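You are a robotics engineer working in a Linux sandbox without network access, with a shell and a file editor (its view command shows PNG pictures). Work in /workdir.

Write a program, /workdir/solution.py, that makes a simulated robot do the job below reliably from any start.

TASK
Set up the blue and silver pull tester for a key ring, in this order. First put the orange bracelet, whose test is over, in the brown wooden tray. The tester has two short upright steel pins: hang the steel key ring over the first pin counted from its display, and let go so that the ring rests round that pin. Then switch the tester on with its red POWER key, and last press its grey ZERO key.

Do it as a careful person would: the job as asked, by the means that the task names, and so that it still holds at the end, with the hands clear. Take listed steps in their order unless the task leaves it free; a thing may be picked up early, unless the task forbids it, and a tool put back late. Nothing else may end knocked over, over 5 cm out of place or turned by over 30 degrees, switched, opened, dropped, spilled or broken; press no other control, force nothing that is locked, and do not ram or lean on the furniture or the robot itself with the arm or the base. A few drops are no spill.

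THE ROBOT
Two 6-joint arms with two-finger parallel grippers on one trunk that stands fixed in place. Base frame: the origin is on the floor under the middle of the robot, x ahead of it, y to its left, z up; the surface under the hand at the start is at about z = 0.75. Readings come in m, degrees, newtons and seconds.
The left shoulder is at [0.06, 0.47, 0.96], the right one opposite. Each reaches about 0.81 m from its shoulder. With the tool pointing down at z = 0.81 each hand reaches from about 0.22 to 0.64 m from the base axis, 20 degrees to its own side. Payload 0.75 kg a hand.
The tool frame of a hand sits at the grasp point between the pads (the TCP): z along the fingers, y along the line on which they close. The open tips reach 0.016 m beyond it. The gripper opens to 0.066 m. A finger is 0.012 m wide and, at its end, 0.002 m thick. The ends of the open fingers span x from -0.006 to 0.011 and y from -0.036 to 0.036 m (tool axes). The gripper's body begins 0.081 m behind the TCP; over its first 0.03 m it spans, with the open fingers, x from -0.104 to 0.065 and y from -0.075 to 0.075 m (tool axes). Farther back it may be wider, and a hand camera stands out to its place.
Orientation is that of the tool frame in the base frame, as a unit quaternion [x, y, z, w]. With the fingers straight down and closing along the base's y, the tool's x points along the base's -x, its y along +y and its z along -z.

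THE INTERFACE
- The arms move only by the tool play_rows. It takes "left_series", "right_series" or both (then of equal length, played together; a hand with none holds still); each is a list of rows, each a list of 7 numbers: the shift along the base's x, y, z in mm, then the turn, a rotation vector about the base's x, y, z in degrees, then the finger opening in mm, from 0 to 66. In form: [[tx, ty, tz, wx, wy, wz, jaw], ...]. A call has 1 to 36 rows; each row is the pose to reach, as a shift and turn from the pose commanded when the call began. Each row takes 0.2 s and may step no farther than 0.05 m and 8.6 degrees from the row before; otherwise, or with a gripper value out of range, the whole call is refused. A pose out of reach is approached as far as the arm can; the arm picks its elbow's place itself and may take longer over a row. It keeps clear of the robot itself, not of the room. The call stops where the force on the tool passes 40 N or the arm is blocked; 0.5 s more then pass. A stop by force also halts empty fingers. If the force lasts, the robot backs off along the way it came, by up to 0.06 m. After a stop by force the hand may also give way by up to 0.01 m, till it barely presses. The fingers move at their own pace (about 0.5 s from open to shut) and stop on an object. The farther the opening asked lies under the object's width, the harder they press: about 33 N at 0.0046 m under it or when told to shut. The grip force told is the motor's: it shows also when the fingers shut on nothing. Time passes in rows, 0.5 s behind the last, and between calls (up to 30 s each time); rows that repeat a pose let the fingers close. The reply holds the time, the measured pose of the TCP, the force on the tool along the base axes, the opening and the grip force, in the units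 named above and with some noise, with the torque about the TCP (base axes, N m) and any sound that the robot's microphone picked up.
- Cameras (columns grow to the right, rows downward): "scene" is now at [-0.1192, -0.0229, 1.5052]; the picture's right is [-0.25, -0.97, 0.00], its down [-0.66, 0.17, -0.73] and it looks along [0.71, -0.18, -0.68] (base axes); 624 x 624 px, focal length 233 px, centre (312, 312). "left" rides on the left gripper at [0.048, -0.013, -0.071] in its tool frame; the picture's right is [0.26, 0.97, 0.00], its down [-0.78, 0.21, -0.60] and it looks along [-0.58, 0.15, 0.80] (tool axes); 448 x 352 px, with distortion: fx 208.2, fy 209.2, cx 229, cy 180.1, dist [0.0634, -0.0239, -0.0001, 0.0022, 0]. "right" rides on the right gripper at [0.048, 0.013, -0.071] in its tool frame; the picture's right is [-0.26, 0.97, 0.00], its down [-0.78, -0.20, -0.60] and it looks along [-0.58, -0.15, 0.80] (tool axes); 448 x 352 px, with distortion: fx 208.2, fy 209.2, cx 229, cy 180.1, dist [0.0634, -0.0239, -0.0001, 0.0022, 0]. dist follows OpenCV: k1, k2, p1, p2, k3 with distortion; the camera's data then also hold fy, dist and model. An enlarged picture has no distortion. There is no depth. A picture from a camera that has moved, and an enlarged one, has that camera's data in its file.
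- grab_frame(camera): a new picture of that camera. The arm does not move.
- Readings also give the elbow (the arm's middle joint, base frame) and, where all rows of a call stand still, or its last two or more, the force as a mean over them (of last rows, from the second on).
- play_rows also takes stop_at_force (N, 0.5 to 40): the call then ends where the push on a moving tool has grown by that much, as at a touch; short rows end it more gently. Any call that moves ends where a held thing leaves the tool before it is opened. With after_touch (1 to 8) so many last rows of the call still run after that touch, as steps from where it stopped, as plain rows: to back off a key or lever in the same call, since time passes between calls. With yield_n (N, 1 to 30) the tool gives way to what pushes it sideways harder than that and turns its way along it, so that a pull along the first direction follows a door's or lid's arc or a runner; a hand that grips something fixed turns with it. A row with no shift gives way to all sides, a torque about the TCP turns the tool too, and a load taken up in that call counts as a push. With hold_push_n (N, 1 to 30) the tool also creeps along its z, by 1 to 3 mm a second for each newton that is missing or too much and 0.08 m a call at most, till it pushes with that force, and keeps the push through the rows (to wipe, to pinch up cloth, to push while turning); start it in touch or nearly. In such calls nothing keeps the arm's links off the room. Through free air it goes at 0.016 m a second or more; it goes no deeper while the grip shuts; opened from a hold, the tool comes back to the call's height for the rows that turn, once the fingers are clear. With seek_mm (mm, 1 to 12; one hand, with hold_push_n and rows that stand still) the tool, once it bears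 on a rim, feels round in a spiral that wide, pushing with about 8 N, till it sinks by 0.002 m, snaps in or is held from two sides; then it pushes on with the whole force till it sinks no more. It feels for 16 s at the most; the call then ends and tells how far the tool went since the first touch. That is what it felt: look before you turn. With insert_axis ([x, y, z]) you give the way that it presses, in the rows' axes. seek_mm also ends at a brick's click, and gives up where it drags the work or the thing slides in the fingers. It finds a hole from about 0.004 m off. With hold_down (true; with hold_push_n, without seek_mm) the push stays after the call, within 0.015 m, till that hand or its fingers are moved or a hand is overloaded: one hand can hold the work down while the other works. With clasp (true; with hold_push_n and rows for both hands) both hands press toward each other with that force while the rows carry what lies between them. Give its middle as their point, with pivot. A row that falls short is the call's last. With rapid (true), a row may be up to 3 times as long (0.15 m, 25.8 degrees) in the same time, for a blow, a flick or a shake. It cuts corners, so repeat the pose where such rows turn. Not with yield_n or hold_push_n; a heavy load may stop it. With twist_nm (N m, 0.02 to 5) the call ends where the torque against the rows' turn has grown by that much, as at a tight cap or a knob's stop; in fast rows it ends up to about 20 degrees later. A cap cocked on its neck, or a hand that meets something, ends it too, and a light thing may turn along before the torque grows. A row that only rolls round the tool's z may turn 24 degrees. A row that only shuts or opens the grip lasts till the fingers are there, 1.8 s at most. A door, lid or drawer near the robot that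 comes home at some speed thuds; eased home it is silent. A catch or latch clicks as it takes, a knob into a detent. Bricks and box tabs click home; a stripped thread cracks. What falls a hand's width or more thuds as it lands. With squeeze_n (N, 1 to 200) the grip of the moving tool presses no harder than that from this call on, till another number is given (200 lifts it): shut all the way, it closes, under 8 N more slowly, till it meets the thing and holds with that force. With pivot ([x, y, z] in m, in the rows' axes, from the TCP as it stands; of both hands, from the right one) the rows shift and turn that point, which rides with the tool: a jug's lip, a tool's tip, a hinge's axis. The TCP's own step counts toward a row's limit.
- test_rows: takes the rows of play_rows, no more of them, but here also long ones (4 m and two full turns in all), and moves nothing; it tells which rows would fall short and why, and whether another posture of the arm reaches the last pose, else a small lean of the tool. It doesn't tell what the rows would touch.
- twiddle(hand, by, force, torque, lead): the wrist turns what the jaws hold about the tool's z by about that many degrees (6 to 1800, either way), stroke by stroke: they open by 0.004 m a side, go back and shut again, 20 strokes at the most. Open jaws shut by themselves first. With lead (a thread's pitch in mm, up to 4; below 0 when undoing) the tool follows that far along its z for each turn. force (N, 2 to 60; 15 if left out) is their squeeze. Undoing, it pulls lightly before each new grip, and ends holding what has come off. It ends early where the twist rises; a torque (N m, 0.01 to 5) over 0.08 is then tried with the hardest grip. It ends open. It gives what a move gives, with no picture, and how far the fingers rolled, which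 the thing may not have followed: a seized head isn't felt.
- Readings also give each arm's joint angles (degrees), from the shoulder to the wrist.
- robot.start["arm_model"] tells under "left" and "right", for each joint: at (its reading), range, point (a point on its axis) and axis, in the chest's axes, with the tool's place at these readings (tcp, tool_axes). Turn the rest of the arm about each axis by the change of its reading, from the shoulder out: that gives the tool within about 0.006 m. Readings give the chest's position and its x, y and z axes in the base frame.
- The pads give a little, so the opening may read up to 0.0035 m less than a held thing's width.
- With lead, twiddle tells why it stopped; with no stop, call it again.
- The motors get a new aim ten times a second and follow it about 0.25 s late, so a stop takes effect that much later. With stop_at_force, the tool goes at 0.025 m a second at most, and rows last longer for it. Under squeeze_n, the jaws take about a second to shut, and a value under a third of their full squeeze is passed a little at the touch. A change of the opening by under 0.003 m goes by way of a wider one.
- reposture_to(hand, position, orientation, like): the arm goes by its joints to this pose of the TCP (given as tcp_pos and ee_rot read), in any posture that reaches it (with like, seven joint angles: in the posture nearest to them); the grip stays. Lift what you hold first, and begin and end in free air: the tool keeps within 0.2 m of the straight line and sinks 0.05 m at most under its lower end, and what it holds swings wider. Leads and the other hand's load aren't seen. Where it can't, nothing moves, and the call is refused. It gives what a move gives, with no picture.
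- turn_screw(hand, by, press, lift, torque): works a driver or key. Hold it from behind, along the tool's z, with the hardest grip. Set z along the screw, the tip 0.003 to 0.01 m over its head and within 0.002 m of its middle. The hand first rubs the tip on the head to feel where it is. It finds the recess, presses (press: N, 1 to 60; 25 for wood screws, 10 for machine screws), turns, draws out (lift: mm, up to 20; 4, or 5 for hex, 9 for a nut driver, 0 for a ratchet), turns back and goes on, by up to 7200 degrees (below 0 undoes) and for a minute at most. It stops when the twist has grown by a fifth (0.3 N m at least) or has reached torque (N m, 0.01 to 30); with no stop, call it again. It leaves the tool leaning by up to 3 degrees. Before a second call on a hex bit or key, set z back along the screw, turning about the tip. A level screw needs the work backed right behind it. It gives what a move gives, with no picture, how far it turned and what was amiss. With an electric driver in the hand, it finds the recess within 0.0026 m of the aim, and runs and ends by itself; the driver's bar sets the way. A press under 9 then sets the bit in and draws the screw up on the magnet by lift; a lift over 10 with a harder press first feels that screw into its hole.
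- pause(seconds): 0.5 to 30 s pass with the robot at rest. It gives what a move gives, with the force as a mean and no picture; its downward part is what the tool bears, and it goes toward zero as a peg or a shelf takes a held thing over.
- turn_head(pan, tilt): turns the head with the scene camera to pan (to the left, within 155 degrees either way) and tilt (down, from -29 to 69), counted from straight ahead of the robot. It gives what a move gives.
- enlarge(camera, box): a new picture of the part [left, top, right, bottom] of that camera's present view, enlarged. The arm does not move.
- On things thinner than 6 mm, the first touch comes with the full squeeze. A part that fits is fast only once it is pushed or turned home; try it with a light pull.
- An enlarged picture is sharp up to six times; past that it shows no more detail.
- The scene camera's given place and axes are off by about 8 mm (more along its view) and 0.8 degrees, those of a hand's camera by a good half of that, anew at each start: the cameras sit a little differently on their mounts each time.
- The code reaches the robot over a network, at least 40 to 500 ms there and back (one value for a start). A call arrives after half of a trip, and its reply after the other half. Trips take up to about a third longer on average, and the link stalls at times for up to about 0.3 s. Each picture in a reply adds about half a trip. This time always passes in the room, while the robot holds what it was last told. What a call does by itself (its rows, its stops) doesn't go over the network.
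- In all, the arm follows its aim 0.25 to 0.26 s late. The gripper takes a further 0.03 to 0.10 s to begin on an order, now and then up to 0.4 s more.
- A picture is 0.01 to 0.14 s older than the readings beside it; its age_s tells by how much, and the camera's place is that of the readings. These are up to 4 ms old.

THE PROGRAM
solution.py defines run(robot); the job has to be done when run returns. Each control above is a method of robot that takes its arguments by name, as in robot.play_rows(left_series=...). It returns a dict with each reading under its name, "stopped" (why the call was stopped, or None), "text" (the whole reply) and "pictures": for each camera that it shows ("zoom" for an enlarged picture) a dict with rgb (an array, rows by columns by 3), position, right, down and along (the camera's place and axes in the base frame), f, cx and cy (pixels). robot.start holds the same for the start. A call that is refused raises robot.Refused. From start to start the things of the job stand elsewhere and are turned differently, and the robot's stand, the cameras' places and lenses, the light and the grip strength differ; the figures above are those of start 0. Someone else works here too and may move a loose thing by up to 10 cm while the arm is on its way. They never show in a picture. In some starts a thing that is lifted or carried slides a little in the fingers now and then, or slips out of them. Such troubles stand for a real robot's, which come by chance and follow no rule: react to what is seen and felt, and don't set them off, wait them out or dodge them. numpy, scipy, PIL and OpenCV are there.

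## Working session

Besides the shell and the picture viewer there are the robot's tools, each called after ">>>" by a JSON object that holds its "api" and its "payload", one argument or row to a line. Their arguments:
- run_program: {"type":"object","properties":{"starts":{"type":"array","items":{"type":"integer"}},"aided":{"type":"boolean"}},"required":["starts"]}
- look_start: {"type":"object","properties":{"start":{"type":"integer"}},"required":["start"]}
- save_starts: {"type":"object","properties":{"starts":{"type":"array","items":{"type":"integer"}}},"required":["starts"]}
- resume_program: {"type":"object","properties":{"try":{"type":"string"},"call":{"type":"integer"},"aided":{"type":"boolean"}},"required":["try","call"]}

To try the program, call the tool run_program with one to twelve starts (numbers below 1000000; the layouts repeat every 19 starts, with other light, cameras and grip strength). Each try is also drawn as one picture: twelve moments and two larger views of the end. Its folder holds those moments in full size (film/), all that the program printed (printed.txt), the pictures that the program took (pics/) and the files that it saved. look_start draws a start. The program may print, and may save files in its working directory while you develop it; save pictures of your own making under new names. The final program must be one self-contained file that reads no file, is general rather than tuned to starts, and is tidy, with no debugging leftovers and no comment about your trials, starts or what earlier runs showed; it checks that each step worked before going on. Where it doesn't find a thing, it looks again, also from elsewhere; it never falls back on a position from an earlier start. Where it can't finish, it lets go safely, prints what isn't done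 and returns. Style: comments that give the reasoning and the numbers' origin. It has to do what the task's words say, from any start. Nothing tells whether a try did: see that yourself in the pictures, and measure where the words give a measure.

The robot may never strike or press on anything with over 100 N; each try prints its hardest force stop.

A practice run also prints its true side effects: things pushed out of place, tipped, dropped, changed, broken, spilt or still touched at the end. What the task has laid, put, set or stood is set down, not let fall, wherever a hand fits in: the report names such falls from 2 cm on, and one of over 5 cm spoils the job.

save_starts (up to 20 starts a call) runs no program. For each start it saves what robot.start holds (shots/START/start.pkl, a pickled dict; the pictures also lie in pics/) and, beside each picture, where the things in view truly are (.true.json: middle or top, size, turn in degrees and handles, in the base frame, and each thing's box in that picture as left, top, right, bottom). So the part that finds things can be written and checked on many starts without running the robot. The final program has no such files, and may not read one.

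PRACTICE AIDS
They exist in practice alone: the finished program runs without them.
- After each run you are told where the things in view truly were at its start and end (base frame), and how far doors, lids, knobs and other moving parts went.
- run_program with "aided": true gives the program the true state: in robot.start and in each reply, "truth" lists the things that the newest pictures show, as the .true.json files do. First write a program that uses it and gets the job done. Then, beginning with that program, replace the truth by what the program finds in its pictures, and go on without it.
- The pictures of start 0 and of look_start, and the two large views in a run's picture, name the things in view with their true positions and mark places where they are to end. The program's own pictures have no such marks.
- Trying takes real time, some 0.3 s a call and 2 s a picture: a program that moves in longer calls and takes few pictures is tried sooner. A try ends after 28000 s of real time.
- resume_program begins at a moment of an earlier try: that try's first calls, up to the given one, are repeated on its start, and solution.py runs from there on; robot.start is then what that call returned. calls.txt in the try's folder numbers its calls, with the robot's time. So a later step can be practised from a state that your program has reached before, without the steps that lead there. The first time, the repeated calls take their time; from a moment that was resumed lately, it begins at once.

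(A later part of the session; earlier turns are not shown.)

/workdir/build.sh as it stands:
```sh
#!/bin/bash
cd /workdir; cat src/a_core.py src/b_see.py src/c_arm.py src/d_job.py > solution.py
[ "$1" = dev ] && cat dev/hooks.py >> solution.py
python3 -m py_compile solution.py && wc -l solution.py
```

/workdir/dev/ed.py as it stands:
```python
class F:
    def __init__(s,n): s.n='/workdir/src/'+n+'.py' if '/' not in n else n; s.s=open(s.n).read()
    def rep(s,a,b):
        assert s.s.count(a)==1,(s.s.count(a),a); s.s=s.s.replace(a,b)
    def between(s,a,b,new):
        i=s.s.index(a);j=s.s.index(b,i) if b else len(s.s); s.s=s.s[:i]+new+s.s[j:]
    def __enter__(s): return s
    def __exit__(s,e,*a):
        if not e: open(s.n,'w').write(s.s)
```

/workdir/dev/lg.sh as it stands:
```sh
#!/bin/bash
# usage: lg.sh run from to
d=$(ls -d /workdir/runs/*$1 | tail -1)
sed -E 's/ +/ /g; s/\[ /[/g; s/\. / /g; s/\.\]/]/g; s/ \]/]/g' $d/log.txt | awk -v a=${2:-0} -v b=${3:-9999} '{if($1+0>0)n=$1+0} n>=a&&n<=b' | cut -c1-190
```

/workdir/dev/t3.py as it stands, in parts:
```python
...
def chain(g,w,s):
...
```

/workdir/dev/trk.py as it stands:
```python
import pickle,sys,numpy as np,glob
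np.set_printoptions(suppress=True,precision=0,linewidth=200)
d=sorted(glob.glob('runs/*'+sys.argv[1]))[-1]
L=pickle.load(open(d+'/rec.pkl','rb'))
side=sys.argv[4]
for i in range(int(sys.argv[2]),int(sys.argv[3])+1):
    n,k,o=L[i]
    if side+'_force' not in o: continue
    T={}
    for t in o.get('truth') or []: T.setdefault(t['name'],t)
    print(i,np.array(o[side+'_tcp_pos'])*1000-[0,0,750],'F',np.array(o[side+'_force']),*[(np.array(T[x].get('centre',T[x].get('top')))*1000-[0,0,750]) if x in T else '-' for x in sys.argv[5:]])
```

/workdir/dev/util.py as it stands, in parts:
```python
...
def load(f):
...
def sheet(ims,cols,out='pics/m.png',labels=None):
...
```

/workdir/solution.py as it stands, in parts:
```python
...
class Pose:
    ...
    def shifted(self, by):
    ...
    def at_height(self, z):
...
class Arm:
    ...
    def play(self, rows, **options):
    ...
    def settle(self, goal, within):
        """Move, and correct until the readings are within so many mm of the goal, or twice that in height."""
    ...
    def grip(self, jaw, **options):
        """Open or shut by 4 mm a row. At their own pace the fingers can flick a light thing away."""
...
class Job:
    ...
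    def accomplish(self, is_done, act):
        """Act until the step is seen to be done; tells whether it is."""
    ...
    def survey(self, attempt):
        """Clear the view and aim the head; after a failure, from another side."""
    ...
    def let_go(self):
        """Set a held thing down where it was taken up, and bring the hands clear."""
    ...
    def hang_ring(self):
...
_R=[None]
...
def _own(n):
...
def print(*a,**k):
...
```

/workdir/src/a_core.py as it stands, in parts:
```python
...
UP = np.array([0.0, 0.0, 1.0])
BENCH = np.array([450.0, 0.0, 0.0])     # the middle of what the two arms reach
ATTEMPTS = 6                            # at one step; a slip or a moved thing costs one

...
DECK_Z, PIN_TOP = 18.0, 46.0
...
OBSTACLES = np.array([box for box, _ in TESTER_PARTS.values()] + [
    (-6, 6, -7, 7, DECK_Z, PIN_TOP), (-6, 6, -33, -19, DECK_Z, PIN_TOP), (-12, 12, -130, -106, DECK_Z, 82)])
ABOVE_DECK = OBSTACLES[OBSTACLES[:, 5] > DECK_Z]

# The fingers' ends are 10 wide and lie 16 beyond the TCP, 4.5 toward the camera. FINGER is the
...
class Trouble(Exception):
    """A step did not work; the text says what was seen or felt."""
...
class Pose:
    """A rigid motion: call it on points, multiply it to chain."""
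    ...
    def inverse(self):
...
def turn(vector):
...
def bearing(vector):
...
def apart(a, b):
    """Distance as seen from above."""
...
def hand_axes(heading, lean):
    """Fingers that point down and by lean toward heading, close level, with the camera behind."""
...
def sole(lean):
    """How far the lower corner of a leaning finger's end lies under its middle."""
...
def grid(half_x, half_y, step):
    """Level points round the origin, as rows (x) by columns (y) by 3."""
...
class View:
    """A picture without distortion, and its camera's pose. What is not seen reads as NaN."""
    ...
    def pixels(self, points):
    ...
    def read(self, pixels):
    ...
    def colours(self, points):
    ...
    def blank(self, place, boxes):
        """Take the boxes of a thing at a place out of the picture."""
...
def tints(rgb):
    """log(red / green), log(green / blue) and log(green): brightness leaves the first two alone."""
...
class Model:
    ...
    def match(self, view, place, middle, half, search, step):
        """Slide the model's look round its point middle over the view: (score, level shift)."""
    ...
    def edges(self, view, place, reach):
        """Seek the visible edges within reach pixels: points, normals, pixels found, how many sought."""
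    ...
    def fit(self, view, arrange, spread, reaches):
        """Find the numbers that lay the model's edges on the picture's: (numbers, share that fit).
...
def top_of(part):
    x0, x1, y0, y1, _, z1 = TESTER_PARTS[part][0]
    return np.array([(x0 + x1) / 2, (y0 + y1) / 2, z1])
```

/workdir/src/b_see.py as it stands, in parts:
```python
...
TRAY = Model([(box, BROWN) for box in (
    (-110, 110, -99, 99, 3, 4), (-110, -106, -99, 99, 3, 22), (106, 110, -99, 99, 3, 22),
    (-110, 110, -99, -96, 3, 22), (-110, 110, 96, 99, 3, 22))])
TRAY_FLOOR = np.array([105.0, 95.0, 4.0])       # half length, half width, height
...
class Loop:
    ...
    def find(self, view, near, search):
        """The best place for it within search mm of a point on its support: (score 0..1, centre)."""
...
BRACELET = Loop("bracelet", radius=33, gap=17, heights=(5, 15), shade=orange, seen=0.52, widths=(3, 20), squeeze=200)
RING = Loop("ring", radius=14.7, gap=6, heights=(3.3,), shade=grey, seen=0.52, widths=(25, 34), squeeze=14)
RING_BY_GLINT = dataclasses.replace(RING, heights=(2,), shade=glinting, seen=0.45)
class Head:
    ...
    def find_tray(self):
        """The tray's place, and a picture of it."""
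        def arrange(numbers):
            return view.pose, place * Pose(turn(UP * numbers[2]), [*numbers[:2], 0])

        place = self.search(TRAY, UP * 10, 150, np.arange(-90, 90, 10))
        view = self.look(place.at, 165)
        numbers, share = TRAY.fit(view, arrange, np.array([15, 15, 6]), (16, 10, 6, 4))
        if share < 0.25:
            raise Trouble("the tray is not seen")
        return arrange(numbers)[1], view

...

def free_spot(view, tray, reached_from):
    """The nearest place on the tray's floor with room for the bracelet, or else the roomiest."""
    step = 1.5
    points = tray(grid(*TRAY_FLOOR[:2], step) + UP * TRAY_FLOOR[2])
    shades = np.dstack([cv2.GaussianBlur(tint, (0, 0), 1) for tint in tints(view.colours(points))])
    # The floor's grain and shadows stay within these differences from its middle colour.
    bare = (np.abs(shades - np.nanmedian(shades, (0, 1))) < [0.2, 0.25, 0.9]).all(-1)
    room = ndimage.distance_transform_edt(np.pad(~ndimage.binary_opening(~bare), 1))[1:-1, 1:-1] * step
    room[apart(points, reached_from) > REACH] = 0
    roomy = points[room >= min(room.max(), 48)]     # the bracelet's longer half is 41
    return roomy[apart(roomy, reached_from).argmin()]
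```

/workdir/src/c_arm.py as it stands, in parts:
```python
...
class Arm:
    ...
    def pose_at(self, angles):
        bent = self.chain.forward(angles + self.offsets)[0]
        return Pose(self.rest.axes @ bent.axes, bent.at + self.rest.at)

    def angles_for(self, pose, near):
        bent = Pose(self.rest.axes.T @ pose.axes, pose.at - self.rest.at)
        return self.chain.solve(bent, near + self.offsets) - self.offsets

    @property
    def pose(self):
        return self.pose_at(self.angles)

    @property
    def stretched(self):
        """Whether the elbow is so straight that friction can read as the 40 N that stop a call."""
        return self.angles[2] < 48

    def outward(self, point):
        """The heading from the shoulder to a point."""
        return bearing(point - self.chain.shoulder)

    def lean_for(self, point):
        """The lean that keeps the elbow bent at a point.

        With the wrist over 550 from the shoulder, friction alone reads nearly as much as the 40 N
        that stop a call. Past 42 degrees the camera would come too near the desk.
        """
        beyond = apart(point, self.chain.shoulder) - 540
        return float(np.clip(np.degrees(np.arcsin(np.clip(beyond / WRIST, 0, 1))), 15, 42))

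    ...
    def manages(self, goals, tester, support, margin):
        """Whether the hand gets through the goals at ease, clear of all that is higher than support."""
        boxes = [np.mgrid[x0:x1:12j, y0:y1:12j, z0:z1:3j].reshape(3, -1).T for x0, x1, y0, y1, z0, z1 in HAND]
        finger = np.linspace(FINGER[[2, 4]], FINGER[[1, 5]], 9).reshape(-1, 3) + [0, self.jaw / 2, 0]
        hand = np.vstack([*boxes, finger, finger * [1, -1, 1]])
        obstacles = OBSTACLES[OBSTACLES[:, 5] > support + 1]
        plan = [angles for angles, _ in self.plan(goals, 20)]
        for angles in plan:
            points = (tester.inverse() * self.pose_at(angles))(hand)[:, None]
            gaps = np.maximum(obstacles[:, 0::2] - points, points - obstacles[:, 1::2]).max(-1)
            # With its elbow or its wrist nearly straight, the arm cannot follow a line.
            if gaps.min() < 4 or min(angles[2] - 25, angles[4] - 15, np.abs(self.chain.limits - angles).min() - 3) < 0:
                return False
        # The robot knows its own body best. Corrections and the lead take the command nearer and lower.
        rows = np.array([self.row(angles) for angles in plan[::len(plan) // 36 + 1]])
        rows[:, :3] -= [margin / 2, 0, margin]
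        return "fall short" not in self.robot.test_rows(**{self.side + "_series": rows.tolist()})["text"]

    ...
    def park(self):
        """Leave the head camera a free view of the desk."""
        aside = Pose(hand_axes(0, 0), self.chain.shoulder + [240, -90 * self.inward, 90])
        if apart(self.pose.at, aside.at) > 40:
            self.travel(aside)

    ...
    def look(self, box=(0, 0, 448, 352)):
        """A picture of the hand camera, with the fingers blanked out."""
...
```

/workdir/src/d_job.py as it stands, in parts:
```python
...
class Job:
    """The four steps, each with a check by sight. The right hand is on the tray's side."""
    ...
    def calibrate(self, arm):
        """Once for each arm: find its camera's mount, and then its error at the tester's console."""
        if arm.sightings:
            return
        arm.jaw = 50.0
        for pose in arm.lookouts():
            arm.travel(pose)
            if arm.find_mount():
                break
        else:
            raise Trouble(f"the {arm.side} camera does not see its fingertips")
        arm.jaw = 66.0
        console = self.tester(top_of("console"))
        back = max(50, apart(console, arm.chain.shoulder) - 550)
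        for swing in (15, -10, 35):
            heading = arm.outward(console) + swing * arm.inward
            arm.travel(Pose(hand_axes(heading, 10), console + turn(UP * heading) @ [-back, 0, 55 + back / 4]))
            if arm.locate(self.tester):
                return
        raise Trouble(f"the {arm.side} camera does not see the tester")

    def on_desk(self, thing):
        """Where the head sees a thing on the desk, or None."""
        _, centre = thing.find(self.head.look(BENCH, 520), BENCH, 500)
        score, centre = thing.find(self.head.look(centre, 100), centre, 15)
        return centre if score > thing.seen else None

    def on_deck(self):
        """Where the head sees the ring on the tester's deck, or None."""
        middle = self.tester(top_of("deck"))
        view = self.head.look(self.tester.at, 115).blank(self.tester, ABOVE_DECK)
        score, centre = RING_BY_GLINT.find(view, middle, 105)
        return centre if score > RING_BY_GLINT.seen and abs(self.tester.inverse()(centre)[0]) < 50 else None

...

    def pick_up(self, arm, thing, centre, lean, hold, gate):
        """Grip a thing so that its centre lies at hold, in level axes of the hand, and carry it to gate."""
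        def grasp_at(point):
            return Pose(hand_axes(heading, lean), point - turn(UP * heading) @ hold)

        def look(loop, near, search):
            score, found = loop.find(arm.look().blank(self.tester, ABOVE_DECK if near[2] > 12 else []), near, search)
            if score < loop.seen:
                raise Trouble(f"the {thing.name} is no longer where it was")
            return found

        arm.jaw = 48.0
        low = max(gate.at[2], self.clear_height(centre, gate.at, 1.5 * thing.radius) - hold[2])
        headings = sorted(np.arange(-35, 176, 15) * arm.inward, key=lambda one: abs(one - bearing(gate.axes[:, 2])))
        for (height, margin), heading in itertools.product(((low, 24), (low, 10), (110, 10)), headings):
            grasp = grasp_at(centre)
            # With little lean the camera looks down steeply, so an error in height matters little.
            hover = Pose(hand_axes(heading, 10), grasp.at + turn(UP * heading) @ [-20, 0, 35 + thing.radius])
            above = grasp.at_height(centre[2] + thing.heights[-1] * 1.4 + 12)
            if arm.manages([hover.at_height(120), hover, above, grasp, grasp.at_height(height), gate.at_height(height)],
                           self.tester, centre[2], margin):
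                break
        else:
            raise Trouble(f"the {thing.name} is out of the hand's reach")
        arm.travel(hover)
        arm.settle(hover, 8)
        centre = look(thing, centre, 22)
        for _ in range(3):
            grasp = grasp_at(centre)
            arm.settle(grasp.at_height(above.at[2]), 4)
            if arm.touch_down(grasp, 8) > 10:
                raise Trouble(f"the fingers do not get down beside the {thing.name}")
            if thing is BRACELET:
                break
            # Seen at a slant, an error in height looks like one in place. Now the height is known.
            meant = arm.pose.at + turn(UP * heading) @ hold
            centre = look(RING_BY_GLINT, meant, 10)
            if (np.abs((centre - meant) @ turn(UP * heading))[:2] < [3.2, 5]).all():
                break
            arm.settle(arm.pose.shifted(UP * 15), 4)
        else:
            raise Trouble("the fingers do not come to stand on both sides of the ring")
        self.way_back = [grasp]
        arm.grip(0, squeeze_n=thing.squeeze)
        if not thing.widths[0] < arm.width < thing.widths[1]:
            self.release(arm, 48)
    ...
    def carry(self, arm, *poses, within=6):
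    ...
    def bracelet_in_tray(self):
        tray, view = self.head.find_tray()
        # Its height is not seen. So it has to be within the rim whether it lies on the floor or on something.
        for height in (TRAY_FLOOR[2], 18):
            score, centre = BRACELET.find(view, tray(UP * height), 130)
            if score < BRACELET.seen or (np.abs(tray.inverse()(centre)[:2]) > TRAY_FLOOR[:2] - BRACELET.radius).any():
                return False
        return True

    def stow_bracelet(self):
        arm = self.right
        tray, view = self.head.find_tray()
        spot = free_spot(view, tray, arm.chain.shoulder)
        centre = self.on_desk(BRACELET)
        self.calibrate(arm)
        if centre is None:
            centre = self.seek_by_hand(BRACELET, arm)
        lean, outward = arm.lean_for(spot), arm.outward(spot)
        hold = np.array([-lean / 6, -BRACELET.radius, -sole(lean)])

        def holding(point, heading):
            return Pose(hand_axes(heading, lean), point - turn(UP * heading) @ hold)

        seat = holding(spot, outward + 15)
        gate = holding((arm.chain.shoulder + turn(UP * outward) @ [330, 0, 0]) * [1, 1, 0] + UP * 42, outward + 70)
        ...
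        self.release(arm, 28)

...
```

View /workdir/pics/m.png

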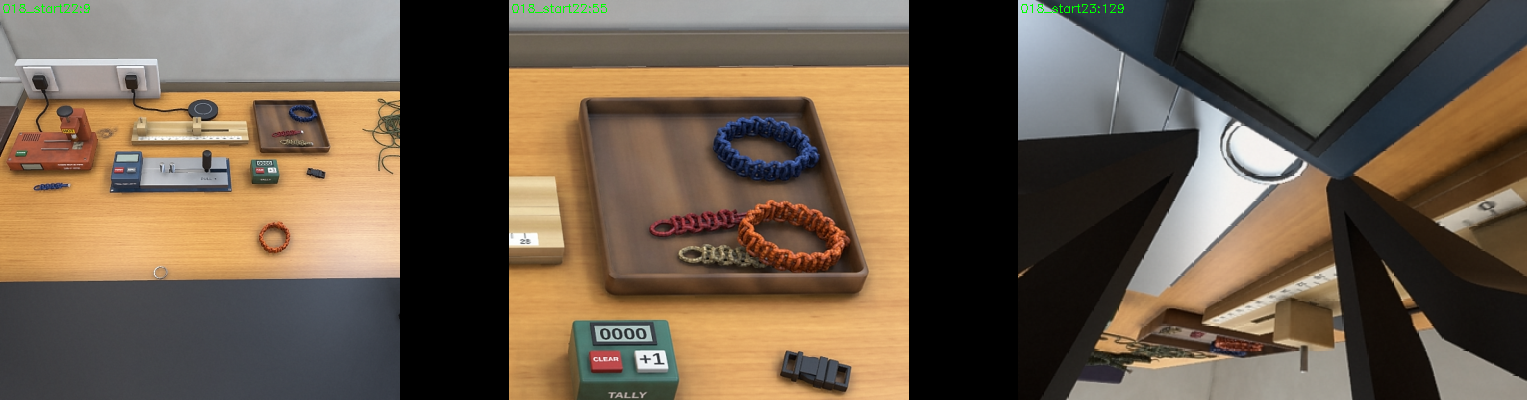

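```bash
cd /workdir && python3 - <<'E'
import pickle
L=pickle.load(open('runs/018_start23/rec.pkl','rb'))
rows=[[round(x,3) for x in r] for r in L[101][1]['left_series']]
print(rows)
open('solution.py','w').write(f'''
def run(robot):
    def show(r):
        t=[t for t in r['truth'] if t['name']=='large key ring']
        print(r['time_s'],r['left_gripper_width'],r['left_grasp_force'],r['left_tcp_pos'],[(x['centre'],x.get('tilt')) for x in t],r['stopped'])
    show(robot.play_rows(left_series={rows},squeeze_n=200))
    for i in range(10):
        s=-1 if i%2==0 else 1
        show(robot.play_rows(left_series=[[s*k*12,0,0,0,0,0,0] for k in (1,2,3,4,4)]))
''')
E
for s in 016_start3 016_start5 018_start20 018_start23 018_start21; do echo $s; dev/lg.sh $s 20 60 | grep -A6 "grip (0" | sed -E 's/.*w ([0-9.]+).*obj/\1 obj/' | tr '\n' ';'; echo; done
```

```text
[[11.017, -4.074, -0.218, 0.091, -0.105, -0.149, 0.0], [21.72, -8.602, -0.346, 0.052, -0.098, -0.197, 0.0], [32.424, -13.13, -0.474, 0.014, -0.092, -0.248, 0.0], [43.127, -17.66, -0.603, -0.024, -0.086, -0.303, 0.0], [43.127, -17.66, -0.603, -0.024, -0.086, -0.303, 0.0]]
016_start3
6.7 obj [-22.2 -27.5 6.3] tilt 13;6.5 obj [-22 -28.9 6.8] tilt 13;6.5 obj [-20.3 -28.2 6.5] tilt 14;6.6 obj [-20.4 -28.3 7] tilt 13;6.7 obj [-21.7 -35.4 8.3] tilt 14;6.6 obj [-22.4 -35.3 7.8] tilt 14;6.7 obj [-16.2 -37 12.1] tilt 16;
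016_start5
9.5 obj [-8.6 -28 3.4] tilt 3;9.2 obj [-9 -28.9 2.4] tilt 2;8.3 obj [-10.3 -37.4 1.6] tilt 3;8.3 obj [-10.2 -37.5 1.2] tilt 3;8.3 obj [-10.4 -37.1 1.2] tilt 4;8.3 obj [-6 -37.3 2.1] tilt 2;8.3 obj [-7.4 -37.1 1] tilt 3;
018_start20
5.8 obj [-3 -31.1 4.2] tilt 2;5.4 obj [-2.1 -31.7 4.7] tilt 1;5.0 obj [-6.5 -26.9 2.7] tilt 5;5.0 obj [-7 -27.2 2.7] tilt 5;5.0 obj [-5.8 -26.5 2.8] tilt 5;5.0 obj [-9.8 -29.7 2.3] tilt 5;5.0 obj [-9.1 -29.6 2] tilt 5;
018_start23
7.5 obj [-11.8 -29.4 5] tilt 2;6.5 obj [-9 -29.7 3.5] tilt 1;6.5 obj [-7.4 -30.5 4.5] tilt 1;6.5 obj [-7.4 -30.5 4.2] tilt 1;6.5 obj [-7.8 -31.5 3.8] tilt 1;6.5 obj [-7.5 -32.1 3.1] tilt 1;6.5 obj [-4.5 -30.8 4.5] tilt 1;
018_start21
6.5 obj [1.5 -25.7 2.2] tilt 1;6.5 obj [0.3 -26.6 1.5] tilt 1;6.5 obj [-4.1 -22.7 2.3] tilt 0;6.1 obj [-3.8 -22.7 2.5] tilt 0;6.1 obj [-3.9 -23.3 2.1] tilt 0;6.1 obj [-8.1 -26.4 0.9] tilt 2;6.1 obj [-8.3 -26.1 1.2] tilt 3;
```

>>> {"api": "resume_program", "payload": {
  "try": "018_start23",
  "call": 100,
  "aided": true
}}

```text
start 23: the program ran to its end; ended at 152 s after 11 calls; force stops 0; side effects: none; picture: runs/019_start23/film.png
truly, at the start (base frame, m): orange bracelet middle [0.354, -0.247, 0.759], turned 109.0 degrees; wooden tray top [0.665, -0.28, 0.754], turned -90.0 degrees; large key ring middle [0.242, 0.044, 0.752], turned -35.0 degrees; tester pins top [0.475, 0.08, 0.768], turned -90.0 degrees; tester power key middle [0.451, 0.202, 0.798], slid to -0.0 (shut 0.0, open 0.002); tester zero key middle [0.451, 0.17, 0.798], slid to -0.0 (shut 0.0, open 0.002); fuser plunger middle [0.55, 0.33, 0.886], slid to -0.0 (shut 0.0, open 0.022); tester slide middle [0.475, -0.003, 0.789], slid to -0.0 (shut 0.0, open 0.045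); blue zip pull middle [0.435, 0.388, 0.754], turned -85.0 degrees; counter clear key middle [0.456, -0.164, 0.787], slid to -0.0 (shut 0.0, open 0.002); cord end fuser middle [0.55, 0.4, 0.813], turned -90.0 degrees; counter add key middle [0.456, -0.196, 0.787], slid to -0.0 (shut 0.0, open 0.002); tally counter middle [0.47, -0.18, 0.767], turned -90.0 degrees; fuser power key middle [0.52, 0.475, 0.792], slid to -0.0 (shut 0.0, open 0.002); jig slider middle [0.635, 0.0, 0.783], slid to 0.0 (shut 0.0, open 0.08); bracelet jig middle [0.635, 0.02, 0.784], turned -90.0 degrees
truly, at the end (base frame, m): orange bracelet middle [0.694, -0.246, 0.764], turned 55.0 degrees; wooden tray top [0.664, -0.279, 0.754], turned -90.0 degrees; large key ring middle [0.517, 0.122, 0.77], turned -128.0 degrees; tester pins top [0.475, 0.08, 0.768], turned -90.0 degrees; tester power key middle [0.451, 0.202, 0.798], slid to -0.0 (shut 0.0, open 0.002); tester zero key middle [0.451, 0.17, 0.798], slid to -0.0 (shut 0.0, open 0.002); tester slide middle [0.475, -0.003, 0.789], slid to -0.0 (shut 0.0, open 0.045); bracelet jig middle [0.635, 0.02, 0.784], turned -90.0 degrees; jig slider middle [0.635, 0.0, 0.783], slid to 0.0 (shut 0.0, open 0.08); fuser plunger middle [0.55, 0.33, 0.886], slid to -0.0 (shut 0.0, open 0.022); counter clear key middle [0.456, -0.164, 0.787], slid to -0.0 (shut 0.0, open 0.002); tally counter middle [0.47, -0.18, 0.767], turned -90.0 degrees; counter add key middle [0.456, -0.196, 0.787], slid to -0.0 (shut 0.0, open 0.002); charging pad cord middle [0.76, 0.133, 0.759]; charging pad middle [0.745, -0.02, 0.755], turned -90.0 degrees; cord end fuser middle [0.55, 0.4, 0.813], turned -90.0 degrees
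truly, parts that move: tester power key slides from 0 (shut) to 2 (open) mm: -0 at the start, -0 to -0 on the way, -0 at the end; tester zero key slides from 0 (shut) to 2 (open) mm: -0 at the start, -0 to -0 on the way, -0 at the end; fuser plunger slides from 0 (shut) to 22 (open) mm: -0 at the start, -0 to -0 on the way, -0 at the end; tester slide slides from 0 (shut) to 45 (open) mm: -0 at the start, -0 to -0 on the way, -0 at the end; counter clear key slides from 0 (shut) to 2 (open) mm: -0 at the start, -0 to -0 on the way, -0 at the end; counter add key slides from 0 (shut) to 2 (open) mm: -0 at the start, -0 to -0 on the way, -0 at the end; fuser power key slides from 0 (shut) to 2 (open) mm: -0 at the start, -0 to -0 on the way, -0 at the end; jig slider slides from 0 (shut) to 80 (open) mm: 0 at the start, 0 to 0 on the way, 0 at the end
135.0 0.0 23.5 [0.4786, 0.0922, 0.8281] [([0.517, 0.122, 0.77], 180)] stopped in row 5 (left hand): the held thing left the tool; the commanded pose is now the measured one
136.6 0.0 23.0 [0.4315, 0.0944, 0.8178] [([0.517, 0.122, 0.77], 180)] None
138.3 0.0 23.2 [0.4789, 0.0909, 0.8341] [([0.517, 0.122, 0.77], 180)] None
140.0 0.0 23.6 [0.4308, 0.0946, 0.8182] [([0.517, 0.122, 0.77], 180)] None
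141.7 0.0 22.4 [0.4777, 0.0909, 0.8322] [([0.517, 0.122, 0.77], 180)] None
143.4 0.0 23.0 [0.4301, 0.0929, 0.8191] [([0.517, 0.122, 0.77], 180)] None
145.1 0.0 23.1 [0.4777, 0.0914, 0.8335] [([0.517, 0.122, 0.77], 180)] None
146.7 0.0 23.7 [0.4298, 0.0942, 0.8172] [([0.517, 0.122, 0.77], 180)] None
148.4 0.0 23.4 [0.4778, 0.0914, 0.835] [([0.517, 0.122, 0.77], 180)] None
150.3 0.0 23.2 [0.4302, 0.094, 0.8199] [([0.517, 0.122, 0.77], 180)] None
152.0 0.0 23.1 [0.4786, 0.0922, 0.8336] [([0.517, 0.122, 0.77], 180)] None
```

```bash
cd /workdir && ./build.sh dev && cat dev/util.py | head -30 && cat > dev/spot.py <<'E'
import sys,pickle,re; sys.path.insert(0,'dev'); sys.path.insert(0,'.')
from util import sheet
import glob
exec(''.join(open(f'src/{n}.py').read() for n in('a_core','b_see','c_arm','d_job')))
np.set_printoptions(suppress=True,precision=0)
def views(pat):
    for d in sorted(sum([glob.glob('runs/'+p+'*') for p in pat],[])):
        try: F=pickle.load(open(d+'/finds.pkl','rb'))
        except Exception: continue
        f=F[0]
        v=View.__new__(View); v.rgb=f['rgb'].astype(np.float32); v.pose=Pose(*f['pose']); v.focal=f['focal']; v.centre=f['centre']
        yield d,v,Pose(f['tester'][0],f['near']*[1,1,0])
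if __name__=='__main__':
    ims=[];lab=[]
    for d,v,tray in views(sys.argv[1:]):
        D={}
        import inspect
        def tr(fr,ev,a):
            if ev=='return' and fr.f_code.co_name=='free_spot': D.update(fr.f_locals)
            return tr
        sys.settrace(tr); s=free_spot(v,tray,np.array([60,-470,210.])); sys.settrace(None)
        im=np.nan_to_num(v.colours(D['points'])).clip(0,255).astype(np.uint8)
        im2=im.copy(); im2[~D['bare']]=(255,255,255)
        print(d[5:],tray.inverse()(s)[:2],'room %.0f'%D['room'].max(),'near %.0f'%D['room'][:45].max(),'dist %.0f'%apart(s,[60,-470,0]))
        ims.append(np.hstack([im,im2])[::-1,::-1].copy());lab.append(d[-7:])
    sheet(ims,5,labels=lab)
E
python3 dev/spot.py 016 018
```

```text
1078 solution.py
import json,numpy as np,cv2,pickle,glob
from PIL import Image
def load(f):
    f=f.replace('.png','').replace('.json','')
    p=json.load(open(f+'.json'))
    for k in('position','right','down','along'): p[k]=np.array(p[k])
    p['rgb']=np.array(Image.open(f+'.png').convert('RGB')); p['file']=f
    return p
def back(p,u,v,z):
    d=p['along']+p['right']*(u-p['cx'])/p['f']+p['down']*(v-p['cy'])/p['f']
    return p['position']+d*(z-p['position'][2])/d[2]
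def sheet(ims,cols,out='pics/m.png',labels=None):
    h=max(i.shape[0] for i in ims);w=max(i.shape[1] for i in ims);rows=(len(ims)+cols-1)//cols
    W=np.zeros((h*rows,w*cols,3),np.uint8)
    for i,im in enumerate(ims):
        if im.ndim==2: im=np.dstack([im]*3)
        W[h*(i//cols):h*(i//cols)+im.shape[0],w*(i%cols):w*(i%cols)+im.shape[1]]=im
        if labels: cv2.putText(W,str(labels[i]),(w*(i%cols)+2,h*(i//cols)+12),0,0.4,(0,255,0),1)
    Image.fromarray(W).save(out)
def tagged(tag,runs='runs/005_*'):
    for d in sorted(glob.glob(runs)):
        fs=sorted(glob.glob(d+'/pics/*zoom.png'))
        for f,(t,o,T) in zip(fs,pickle.load(open(d+'/tags.pkl','rb'))):
            if t in tag.split(): yield d.split('start')[1],load(f),o,T
016_start10 [27. 34.] room 56 near 39 dist 672
016_start11 [27. 34.] room 56 near 39 dist 650
016_start12 [36. 33.] room 56 near 38 dist 641
016_start14 [22. 21.] room 40 near 39 dist 720
016_start16 [28. 32.] room 55 near 40 dist 680
016_start18 [28. 33.] room 55 near 39 dist 708
016_start3 [28. 33.] room 54 near 39 dist 714
016_start5 [25. 27.] room 44 near 42 dist 720
016_start9 [38. 33.] room 56 near 39 dist 704
018_start19 [27. 33.] room 56 near 39 dist 633
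018_start20 [36. 27.] room 45 near 39 dist 720
018_start21 [28. 33.] room 49 near 39 dist 719
018_start22 [-59. -56.] room 39 near 39 dist 625
018_start23 [29. 32.] room 55 near 39 dist 679
018_start25 [28. 32.] room 56 near 39 dist 664
018_start27 [38. 32.] room 55 near 34 dist 706
018_start32 [28. 33.] room 51 near 39 dist 717
018_start34 [27. 33.] room 56 near 39 dist 656
018_start36 [28. 33.] room 55 near 40 dist 711
```

View /workdir/pics/m.png

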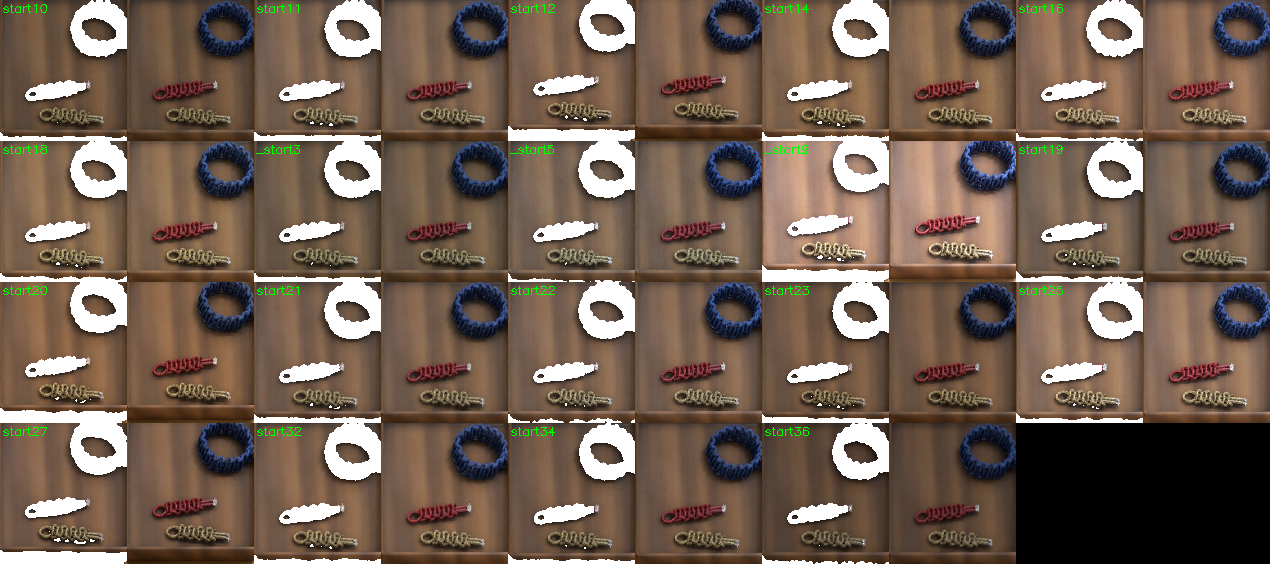

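```bash
cd /workdir && python3 dev/trk.py 018_start22 70 199 right "wooden tray" | sed -E 's/ +/ /g; s/\[ /[/g' | uniq -f8 | head -20; dev/lg.sh 018_start22 76 130 | grep -E "manages True|touch_down|PRINT|find_tray|bracelet"
```

```text
70 [618. -314. 25.] F [-21. -1. 6.] [716. -279. 4.]
77 [623. -312. 22.] F [2. -1. 11.] [726. -280. 4.]
78 [613. -317. 33.] F [19. 2. -10.] [715. -289. 10.]
79 [622. -315. 53.] F [-2. 0. -10.] [724. -286. 20.]
80 [330. -375. 80.] F [12. -1. -12.] [426. -340. 32.]
81 [328. -375. 59.] F [-9. -0. 6.] [427. -339. 21.]
83 [525. -299. 58.] F [-11. -3. 6.] [509. -337. 13.]
92 [619. -316. 47.] F [-24. -1. 4.] [569. -322. 10.]
97 [624. -312. 42.] F [0. 0. 1.] [573. -323. 10.]
98 [621. -313. 112.] F [-0. 1. -8.] [574. -323. 10.]
156 [619. -301. 27.] F [20. 4. 1.] [573. -323. 10.]
190 [617. -301. 27.] F [-5. -1. 13.] [574. -323. 10.]
76 touch_down 7.9 [635.4 -298.6 11.3]
PRINT Trouble: the tray is no longer where it was
96 touch_down 28.9 [636.5 -296.7 31.4]
PRINT Trouble: the tray is not seen
110 find_tray [594.2 -322.7 0] err [9.4 -8.8 -10]
110 find bracelet 0.54 [669.3 -310 4] err [12.5 -3.9] rel [75.1 12.8]
110 bracelet_in_tray False
112 find_tray [594.2 -322.7 0] err [9.4 -8.8 -10]
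113 find bracelet 0.48 [673.3 -310 0] err [16.5 -4] rel [223.3 -310]
114 find bracelet 0.54 [673.3 -311.4 0] err [16.5 -5.4] rel [0 -1.4]
115 manages True 85 [640.7 -306.1 33]
119 find bracelet 0.87 [659.2 -297.2 0] err [2.4 8.8] rel [-14.2 14.2]
130 touch_down 11.7 [628.6 -291.4 13.1]
PRINT Trouble: the fingers do not get down beside the bracelet
```

```bash
cd /workdir && cat > /tmp/t.py <<'E'
import sys; sys.path.insert(0,'dev')
from spot import *
np.set_printoptions(precision=3)
for d,v,tray in views(['016','018']):
    P=grid(105,95,1.5);light=tints(v.colours(tray(P+UP*4)))[2]
    g=cv2.GaussianBlur(np.abs(light-cv2.GaussianBlur(light,(0,0),1.5)),(0,0),2)
    tan=(np.abs(P[...,0]+68)<6)&(np.abs(P[...,1]+7)<35); fl=(P[...,0]>-10)&(P[...,0]<95)&(P[...,1]>5)&(P[...,1]<85)
    print(d[-7:],np.percentile(g[tan],[5,50]),np.percentile(g[fl],[50,100]),end=' | ')
E
python3 /tmp/t.py
```

```text
start10 [0.181 0.245] [0.01  0.018] | start11 [0.173 0.247] [0.009 0.016] | start12 [0.111 0.244] [0.011 0.14 ] | start14 [0.184 0.261] [0.013 0.021] | start16 [0.177 0.23 ] [0.008 0.016] | start18 [0.193 0.247] [0.009 0.015] | _start3 [0.177 0.233] [0.008 0.015] | _start5 [0.186 0.232] [0.013 0.022] | _start9 [0.095 0.227] [0.008 0.229] | start19 [0.172 0.249] [0.008 0.016] | start20 [0.101 0.222] [0.008 0.215] | start21 [0.177 0.22 ] [0.009 0.015] | start22 [0.21  0.255] [0.009 0.016] | start23 [0.19  0.263] [0.008 0.014] | start25 [0.189 0.272] [0.007 0.014] | start27 [0.128 0.244] [0.007 0.18 ] | start32 [0.179 0.23 ] [0.007 0.014] | start34 [0.167 0.232] [0.009 0.017] | start36 [0.147 0.218] [0.011 0.02 ] | 
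```

```bash
cd /workdir && for d in runs/016* runs/018*; do echo -n "${d: -7} "; dev/lg.sh $(basename $d) | grep -B1 -m1 find_tray | tr '\n' ' ' ; echo; done
```

```text
start10 8 fit [-1.1 3 0] 0.68 8 find_tray [667.7 -284.5 0] err [0.4 -0.9 -4] 
start11 8 fit [-2.2 3.9 -0.4] 0.50 8 find_tray [660.3 -333.6 0] err [0.1 -1.2 -4] 
start12 8 fit [-7.6 0.8 -0.5] 0.50 8 find_tray [642.4 -336.7 0] err [-8 -0.4 -4] 
start14 8 fit [-2.1 -2.1 0.4] 0.74 8 find_tray [722.9 -270.8 0] err [0.4 -0.6 -4] 
start16 8 fit [-1.4 3 0.1] 0.71 8 find_tray [673.6 -278.2 0] err [0.3 -0.7 -4] 
start18 8 fit [0.1 2.6 -0.6] 0.63 8 find_tray [706.4 -291.2 0] err [0.2 -0.6 -4] 
_start3 8 fit [-2.1 -1.9 0.2] 0.49 8 find_tray [710.4 -283.1 0] err [-0.1 -0.5 -4] 
_start5 8 fit [0.3 4.1 -0.2] 0.64 8 find_tray [725.3 -295.9 0] err [0.2 -0.8 -4] 
_start9 8 fit [-11.2 3.5 -0.1] 0.45 8 find_tray [707.6 -340.3 0] err [-8.9 -0.5 -4] 
start19 8 fit [-0.6 -0.1 -0.9] 0.44 8 find_tray [655.6 -393.8 0] err [0.1 -0.9 -4] 
start20 8 fit [-9.4 3.4 -0.5] 0.60 8 find_tray [709.3 -277.9 0] err [-9.1 -0.9 -4] 
start21 8 fit [0.6 1.1 0.2] 0.68 8 find_tray [713.1 -273.9 0] err [0.3 -0.9 -4] 
start22 8 fit [0.7 -1.1 0.7] 0.65 8 find_tray [725.7 -269.9 0] err [0.4 -0.7 -4] 
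start23 8 fit [1.2 -0 -0.2] 0.56 8 find_tray [676.2 -287.5 0] err [0.5 -1.1 -4] 
start25 8 fit [-1.8 0.8 -0.1] 0.59 8 find_tray [673.2 -330.4 0] err [0.3 -0.6 -4] 
start27 8 fit [-7.7 1.7 0.2] 0.60 8 find_tray [673.5 -229.5 0] err [-8.7 -1.1 -4] 
start32 10 fit [2.1 1.8 -0] 0.48 10 find_tray [708.3 -267 0] err [-0.4 -0.5 -4] 
start34 8 fit [2.2 0.9 0.6] 0.42 8 find_tray [664.7 -324.1 0] err [0.1 -0.1 -4] 
start36 8 fit [0.9 0.2 -0.1] 0.48 8 find_tray [707.2 -281.1 0] err [-0.1 -0.8 -4] 
```

```bash
cd /workdir && cat > /tmp/t.py <<'E'
import sys; sys.path.insert(0,'dev')
from spot import *
np.set_printoptions(precision=1)
ims=[]
for d,v,tray in views(['016_start12','016_start9','018_start20','018_start27','018_start34','018_start19']):
    out=[]
    off=9 if d[-2:] not in('34','19') else 0
    for a in (0,90):
      for reaches in ((16,10,6,4),(8,6,4)):
        place=tray*Pose(turn(UP*a),[off,0,0])
        arr=lambda n:(v.pose, place * Pose(turn(UP * n[2]), [*n[:2], 0]))
        n,s=TRAY.fit(v,arr,np.array([15,15,6]),reaches); out.append('%s %.2f m%.2f'%(n,s,TRAY.match(v,arr(n)[1],UP*10,135,4,2)[0]))
    print(d[-7:],*out,sep=' | ')
    place=tray*Pose(np.eye(3),[off,0,0])
    p,nn,f,_=TRAY.edges(v,place,16)
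    im=np.nan_to_num(v.rgb).astype(np.uint8).copy()
    for a,b in zip(v.pixels(p),f): cv2.circle(im,tuple(np.int32(a)),1,(0,255,0),-1);cv2.circle(im,tuple(np.int32(b)),1,(255,0,255),-1)
    ims.append(im[100:500,60:600])
sheet(ims[:3],3)
E
python3 /tmp/t.py
```

```text
start12 | [-9.  -0.  -0.1] 0.51 m0.52 | [-0.6  0.  -0.1] 0.63 m0.52 | [ 2.8 -9.6 -0. ] 0.48 m0.44 | [ 2.8 -9.6 -0. ] 0.47 m0.44
_start9 | [-9.  -0.   0.1] 0.45 m0.50 | [ 0.5 -0.1 -0.1] 0.58 m0.51 | [  3.  -12.3  -0.2] 0.47 m0.43 | [  3.  -12.4  -0.1] 0.47 m0.43
start19 | [ 0.   0.  -0.1] 0.44 m0.51 | [ 0.   0.  -0.1] 0.44 m0.51 | [  3.2 -10.4   0.1] 0.46 m0.45 | [  3.3 -10.4   0. ] 0.46 m0.45
start20 | [-9.   0.  -0.1] 0.60 m0.54 | [ 0.1  0.  -0.1] 0.72 m0.55 | [ 11.1 -11.9   0. ] 0.36 m0.47 | [  2.7 -12.    0.1] 0.32 m0.47
start27 | [-9. -0. -0.] 0.59 m0.53 | [ 0.1  0.  -0.1] 0.69 m0.54 | [  3.2 -11.   -0.1] 0.34 m0.46 | [  2.9 -11.   -0.1] 0.35 m0.46
start34 | [0. 0. 0.] 0.42 m0.55 | [0. 0. 0.] 0.42 m0.55 | [  4.  -10.2   0.1] 0.39 m0.47 | [  3.7 -10.2   0. ] 0.37 m0.47
```

View /workdir/pics/m.png

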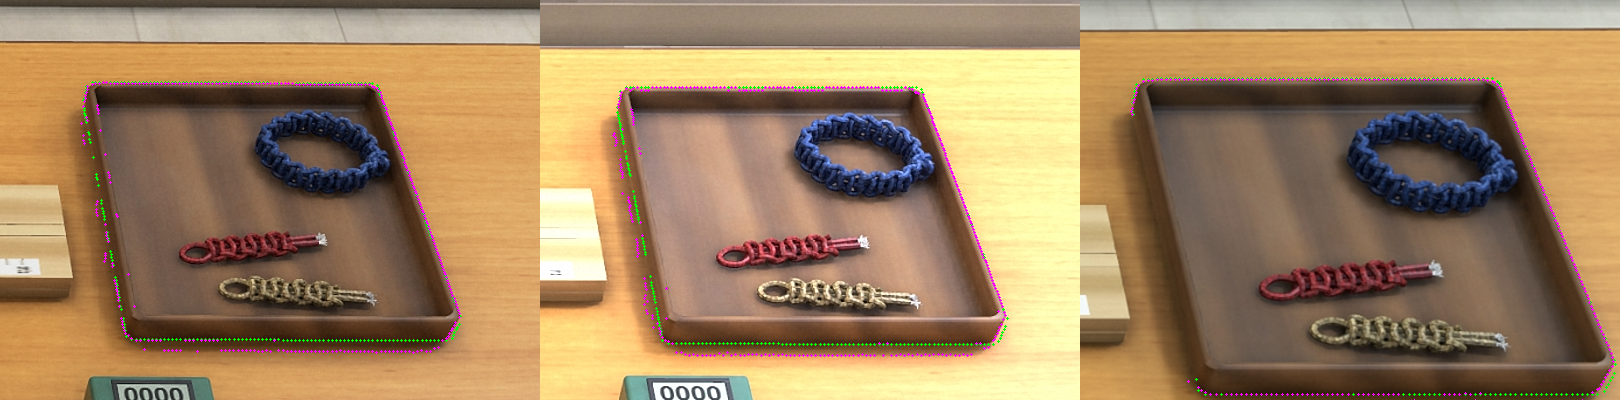

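```bash
cd /workdir && PYTHONPATH=dev python3 - <<'E'
from ed import F
with F('b_see') as f:
    f.rep("np.array([15, 15, 6]), (16, 10, 6, 4))","np.array([15, 15, 6]), (8, 6, 4))      # farther out lies its shadow")
    f.between("    shades = np.dstack([cv2.GaussianBlur(tint, (0, 0), 1)","    room = ndimage",'''    shades = np.dstack(tints(view.colours(points)))
    smooth = cv2.GaussianBlur(shades, (0, 0), 1.5)
    # The floor's grain and shadows stay within these differences from its middle colour. Cord of a
    # like colour is told by its knots: they make the brightness ripple by 0.24, the grain by 0.01.
    bare = (np.abs(smooth - np.nanmedian(smooth, (0, 1))) < [0.2, 0.25, 0.9]).all(-1)
    bare &= cv2.GaussianBlur(np.abs(shades - smooth)[..., 2], (0, 0), 2) < 0.12
''')
with F('a_core') as f:
    f.rep("ATTEMPTS = 6 ","ATTEMPTS = 10")
with F('c_arm') as f:
    f.rep('''    @property
    def stretched(self):''','''    @property
    def shoulder(self):
        return self.chain.shoulder + self.rest.at

    @property
    def stretched(self):''')
    f.rep("bearing(point - self.chain.shoulder)","bearing(point - self.shoulder)")
    f.rep("apart(point, self.chain.shoulder) - 540","apart(point, self.shoulder) - 540")
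    f.rep("self.chain.shoulder + [240","self.shoulder + [240")
with F('d_job') as f:
    f.s=f.s.replace("arm.chain.shoulder","arm.shoulder")
    f.between("        # Its height is not seen.","    def stow_bracelet",'''        score, centre = BRACELET.find(view, tray(UP * TRAY_FLOOR[2]), 130)
        return score > BRACELET.seen and beyond_rim(tray, centre) < -BRACELET.radius

''')
    f.rep('''        tray, view = self.head.find_tray()
        spot = free_spot(view, tray, arm.shoulder)
        centre = self.on_desk(BRACELET)
        self.calibrate(arm)
''','''        tray, view = self.head.find_tray()
        centre = self.on_desk(BRACELET)
        self.calibrate(arm)
        spot = free_spot(view, tray, arm.shoulder)
''')
    f.rep("def pick_up(self, arm, thing, centre, lean, hold, gate):","def pick_up(self, arm, thing, centre, lean, hold, gate, tray=None):")
    f.rep('''            # With little lean''','''            if tray and abs(beyond_rim(tray, grasp.at)) < 30:
                continue        # the fingers would take the rim along
            # With little lean''')
    f.rep("centre, lean, hold, gate)\n        self.carry(arm, porch","centre, lean, hold, gate, tray)\n        self.carry(arm, porch")
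    f.between("        def look(loop, near, search):","        arm.jaw = 48.0",'''        def look():
            return arm.look().blank(self.tester, higher_than(centre[2]))

''')
    f.rep('''        centre = look(thing, centre, 22)
''','''        score, centre = thing.find(look(), centre, 22)
        if score < thing.seen:
            raise Trouble(f"the {thing.name} is no longer where it was")
''')
    f.rep('''            centre = look(RING_BY_GLINT, meant, 10)
            if (np.abs''','''            score, centre = RING_BY_GLINT.find(look(), meant, 10)
            if score < RING_BY_GLINT.seen or (np.abs''')
    f.rep("blank(self.tester, ABOVE_DECK)","blank(self.tester, higher_than(DECK_Z))")
    f.rep('''        _, centre = thing.find(self.head.look(BENCH, 520), BENCH, 500)
        score, centre = thing.find(self.head.look(centre, 100), centre, 15)
''','''        centre = BENCH
        for half, search in ((520, 500), (100, 15)):
            score, centre = thing.find(self.head.look(centre, half).blank(self.tester, OBSTACLES), centre, search)
''')
with F('a_core') as f:
    f.rep("ABOVE_DECK = OBSTACLES[OBSTACLES[:, 5] > DECK_Z]\n","")
    f.rep('''    return np.array([(x0 + x1) / 2, (y0 + y1) / 2, z1])
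''','''    return np.array([(x0 + x1) / 2, (y0 + y1) / 2, z1])


def higher_than(support):
    """The tester's parts that stand over the desk or the deck, whichever is nearer to this height."""
    return OBSTACLES[OBSTACLES[:, 5] > (DECK_Z if support > DECK_Z / 2 else 0)]
''')
with F('c_arm') as f:
    f.rep("OBSTACLES[OBSTACLES[:, 5] > support + 1]","higher_than(support)")
with F('b_see') as f:
    f.rep("def free_spot(",'''def beyond_rim(tray, point):
    """How far a point lies outside the tray's floor; below zero inside."""
    return (np.abs(tray.inverse()(point)) - TRAY_FLOOR)[:2].max()


def free_spot(''')
E
./build.sh dev; python3 dev/spot.py 016 018 | tr '\n' '|'
cat > dev/cover.py <<'E'
import sys; sys.path.insert(0,'dev')
from spot import *
from multiprocessing import Pool
L=pickle.load(open('runs/018_start20/rec.pkl','rb'))
class R:
    start=L[0][2]; Refused=KeyError
    def test_rows(s,**k): return {'text':''}
class Got(Exception): pass
PIN=[float(x) for x in sys.argv[1:3]]
def one(p):
    job=Job(R()); t=job.tester=Pose(np.eye(3),[*PIN,0]); arm=job.left
    arm.angles=np.array([-20,-18,108,-2,90,-19.])
    gap=lambda B:np.linalg.norm(np.maximum(np.maximum(B[:,0:4:2]-p,p-B[:,1:4:2]),0),axis=1).min()
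    deck=abs(p[0])<50 and -173<p[1]<56
    if deck and gap(higher_than(18))<16 and tuple(p)!=(0,-26): return '#'
    if not deck and gap(OBSTACLES[1:])<16: return '#'
    def tr(goal): raise Got(bearing(goal.axes[:,2]))
    arm.travel=tr
    lean=arm.lean_for(t.at)
    try: job.pick_up(arm,RING,t([*p,18*deck]),lean,np.array([-4,0,-sole(lean)]),Pose(hand_axes(-70,lean),t([-105,5,40])))
    except Got as g: return '.' if abs(g.args[0]+70)<1 else 'o'
    except Trouble: return 'X'
xs=[100,85,77,68,45,35,25,12,0,-12,-25,-35,-45,-68,-77,-85,-100];ys=[120,100,80,60,40,32,24,12,0,-13,-26,-50,-70]
if __name__=='__main__':
    with Pool(8) as P: r=P.map(one,[np.array([x,y]) for x in xs for y in ys])
    print('    ',*['%4d'%y for y in ys])
    for i,x in enumerate(xs): print('%4d'%x,*['%4s'%c for c in r[i*len(ys):(i+1)*len(ys)]])
E
echo; nproc; time python3 dev/cover.py 525 93
```

```text
1092 solution.py
016_start10 [28. 32.] room 55 near 29 dist 672|016_start11 [27. 34.] room 56 near 30 dist 650|016_start12 [36. 33.] room 55 near 27 dist 641|016_start14 [22. 21.] room 40 near 29 dist 720|016_start16 [28. 33.] room 55 near 30 dist 680|016_start18 [29. 34.] room 55 near 30 dist 708|016_start3 [28. 33.] room 54 near 28 dist 714|016_start5 [25. 27.] room 44 near 29 dist 720|016_start9 [38. 36.] room 55 near 27 dist 705|018_start19 [27. 34.] room 56 near 28 dist 633|018_start20 [36. 27.] room 45 near 27 dist 720|018_start21 [28. 34.] room 48 near 30 dist 719|018_start22 [21. 16.] room 38 near 29 dist 720|018_start23 [28. 33.] room 55 near 30 dist 680|018_start25 [29. 33.] room 55 near 29 dist 665|018_start27 [38. 32.] room 55 near 27 dist 706|018_start32 [28. 33.] room 50 near 29 dist 717|018_start34 [27. 34.] room 56 near 28 dist 657|018_start36 [28. 33.] room 55 near 29 dist 711|
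2
      120  100   80   60   40   32   24   12    0  -13  -26  -50  -70
 100    o    o    X    X    X    X    X    X    X    X    X    X    X
  85    o    o    o    o    X    X    X    X    X    X    X    X    X
  77    o    o    o    o    X    X    X    X    X    X    X    X    X
  68    o    X    X    X    X    X    X    X    X    X    X    X    X
  45    #    #    #    #    .    .    .    X    o    X    X    X    X
  35    #    #    #    #    .    .    .    o    o    o    X    X    X
  25    #    #    #    #    o    .    o    o    o    o    o    X    X
  12    #    #    #    #    X    o    o    #    #    #    #    X    X
   0    #    #    #    #    X    o    .    #    #    #    .    .    X
 -12    #    #    #    #    X    o    .    #    #    #    #    .    o
 -25    #    #    #    #    o    o    .    .    o    o    o    o    .
 -35    #    #    #    #    o    o    .    .    o    o    o    o    .
 -45    #    #    #    #    o    o    .    .    .    .    .    .    .
 -68    X    X    X    X    X    X    X    X    X    X    X    X    X
 -77    o    o    o    o    o    o    o    o    o    o    o    o    o
 -85    o    o    o    o    o    o    o    o    o    o    o    o    o
-100    .    .    .    .    .    .    .    .    .    .    .    .    .
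real	3m31.765s
user	6m54.827s
sys	0m0.225s
```

```bash
cd /workdir && PYTHONPATH=dev python3 - <<'E'
from ed import F
with F('a_core') as f:
    f.between("def higher_than(support):",None,'''def higher_than(z):
    return OBSTACLES[OBSTACLES[:, 5] > z]
''')
with F('c_arm') as f:
    f.rep("obstacles = higher_than(support)","obstacles = higher_than(support + 5)        # the flat foot may be trodden on")
with F('d_job') as f:
    f.rep("higher_than(centre[2])","higher_than(support)")
    f.rep("        arm.jaw = 48.0\n","        arm.jaw, support = 48.0, centre[2]\n")
    f.rep("self.tester, centre[2], margin","self.tester, support, margin")
    f.rep("grasp.at_height(centre[2] + thing","grasp.at_height(support + thing")
E
cat > dev/exp_drop.py <<'E'

_SETS=[[(-72,10),(-58,10),(-50,12),(-16,4),(0,-26)],[(-66,30),(-53,0),(-11,0),(0,36),(9,3)],[(-62,0),(-35,15),(0,11),(0,-12),(48,20)]]
_DROPS=[]
_c0=Job.carry
def _c1(s,arm,*poses,within=6):
    if arm.side=='left' and within==3 and _DROPS:
        p=_DROPS.pop(0); g=poses[0].shifted([*p,0]); arm.settle(g,3)
        arm.jaw=45.;arm.play([[0,0,0,0,0,0,45]]*3); arm.grip(0)
        raise Trouble('DROP %s -> %s tilt %s'%(p,s.tester.inverse()(_own('large key ring')),_R[0].truth['large key ring'].get('tilt')))
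    _c0(s,arm,*poses,within=within)
Job.carry=_c1
def _run(robot):
    job=Job(robot); job.survey(0)
    _DROPS.extend(_SETS[0 if job.tester.at[0]>500 else 1 if job.tester.at[1]>20 else 2])
    while _DROPS:
        n=len(_DROPS)
        if not job.accomplish(job.ring_round_pin,job.hang_ring): return print('FAILED')
        if _DROPS:
            try: job.hang_ring()
            except Trouble as t: print(t); job.let_go()
            if not _DROPS: print(job.accomplish(job.ring_round_pin,job.hang_ring))
        if n==len(_DROPS): return
E
./build.sh dev; cat dev/exp_drop.py >> solution.py
```

```text
1089 solution.py
```

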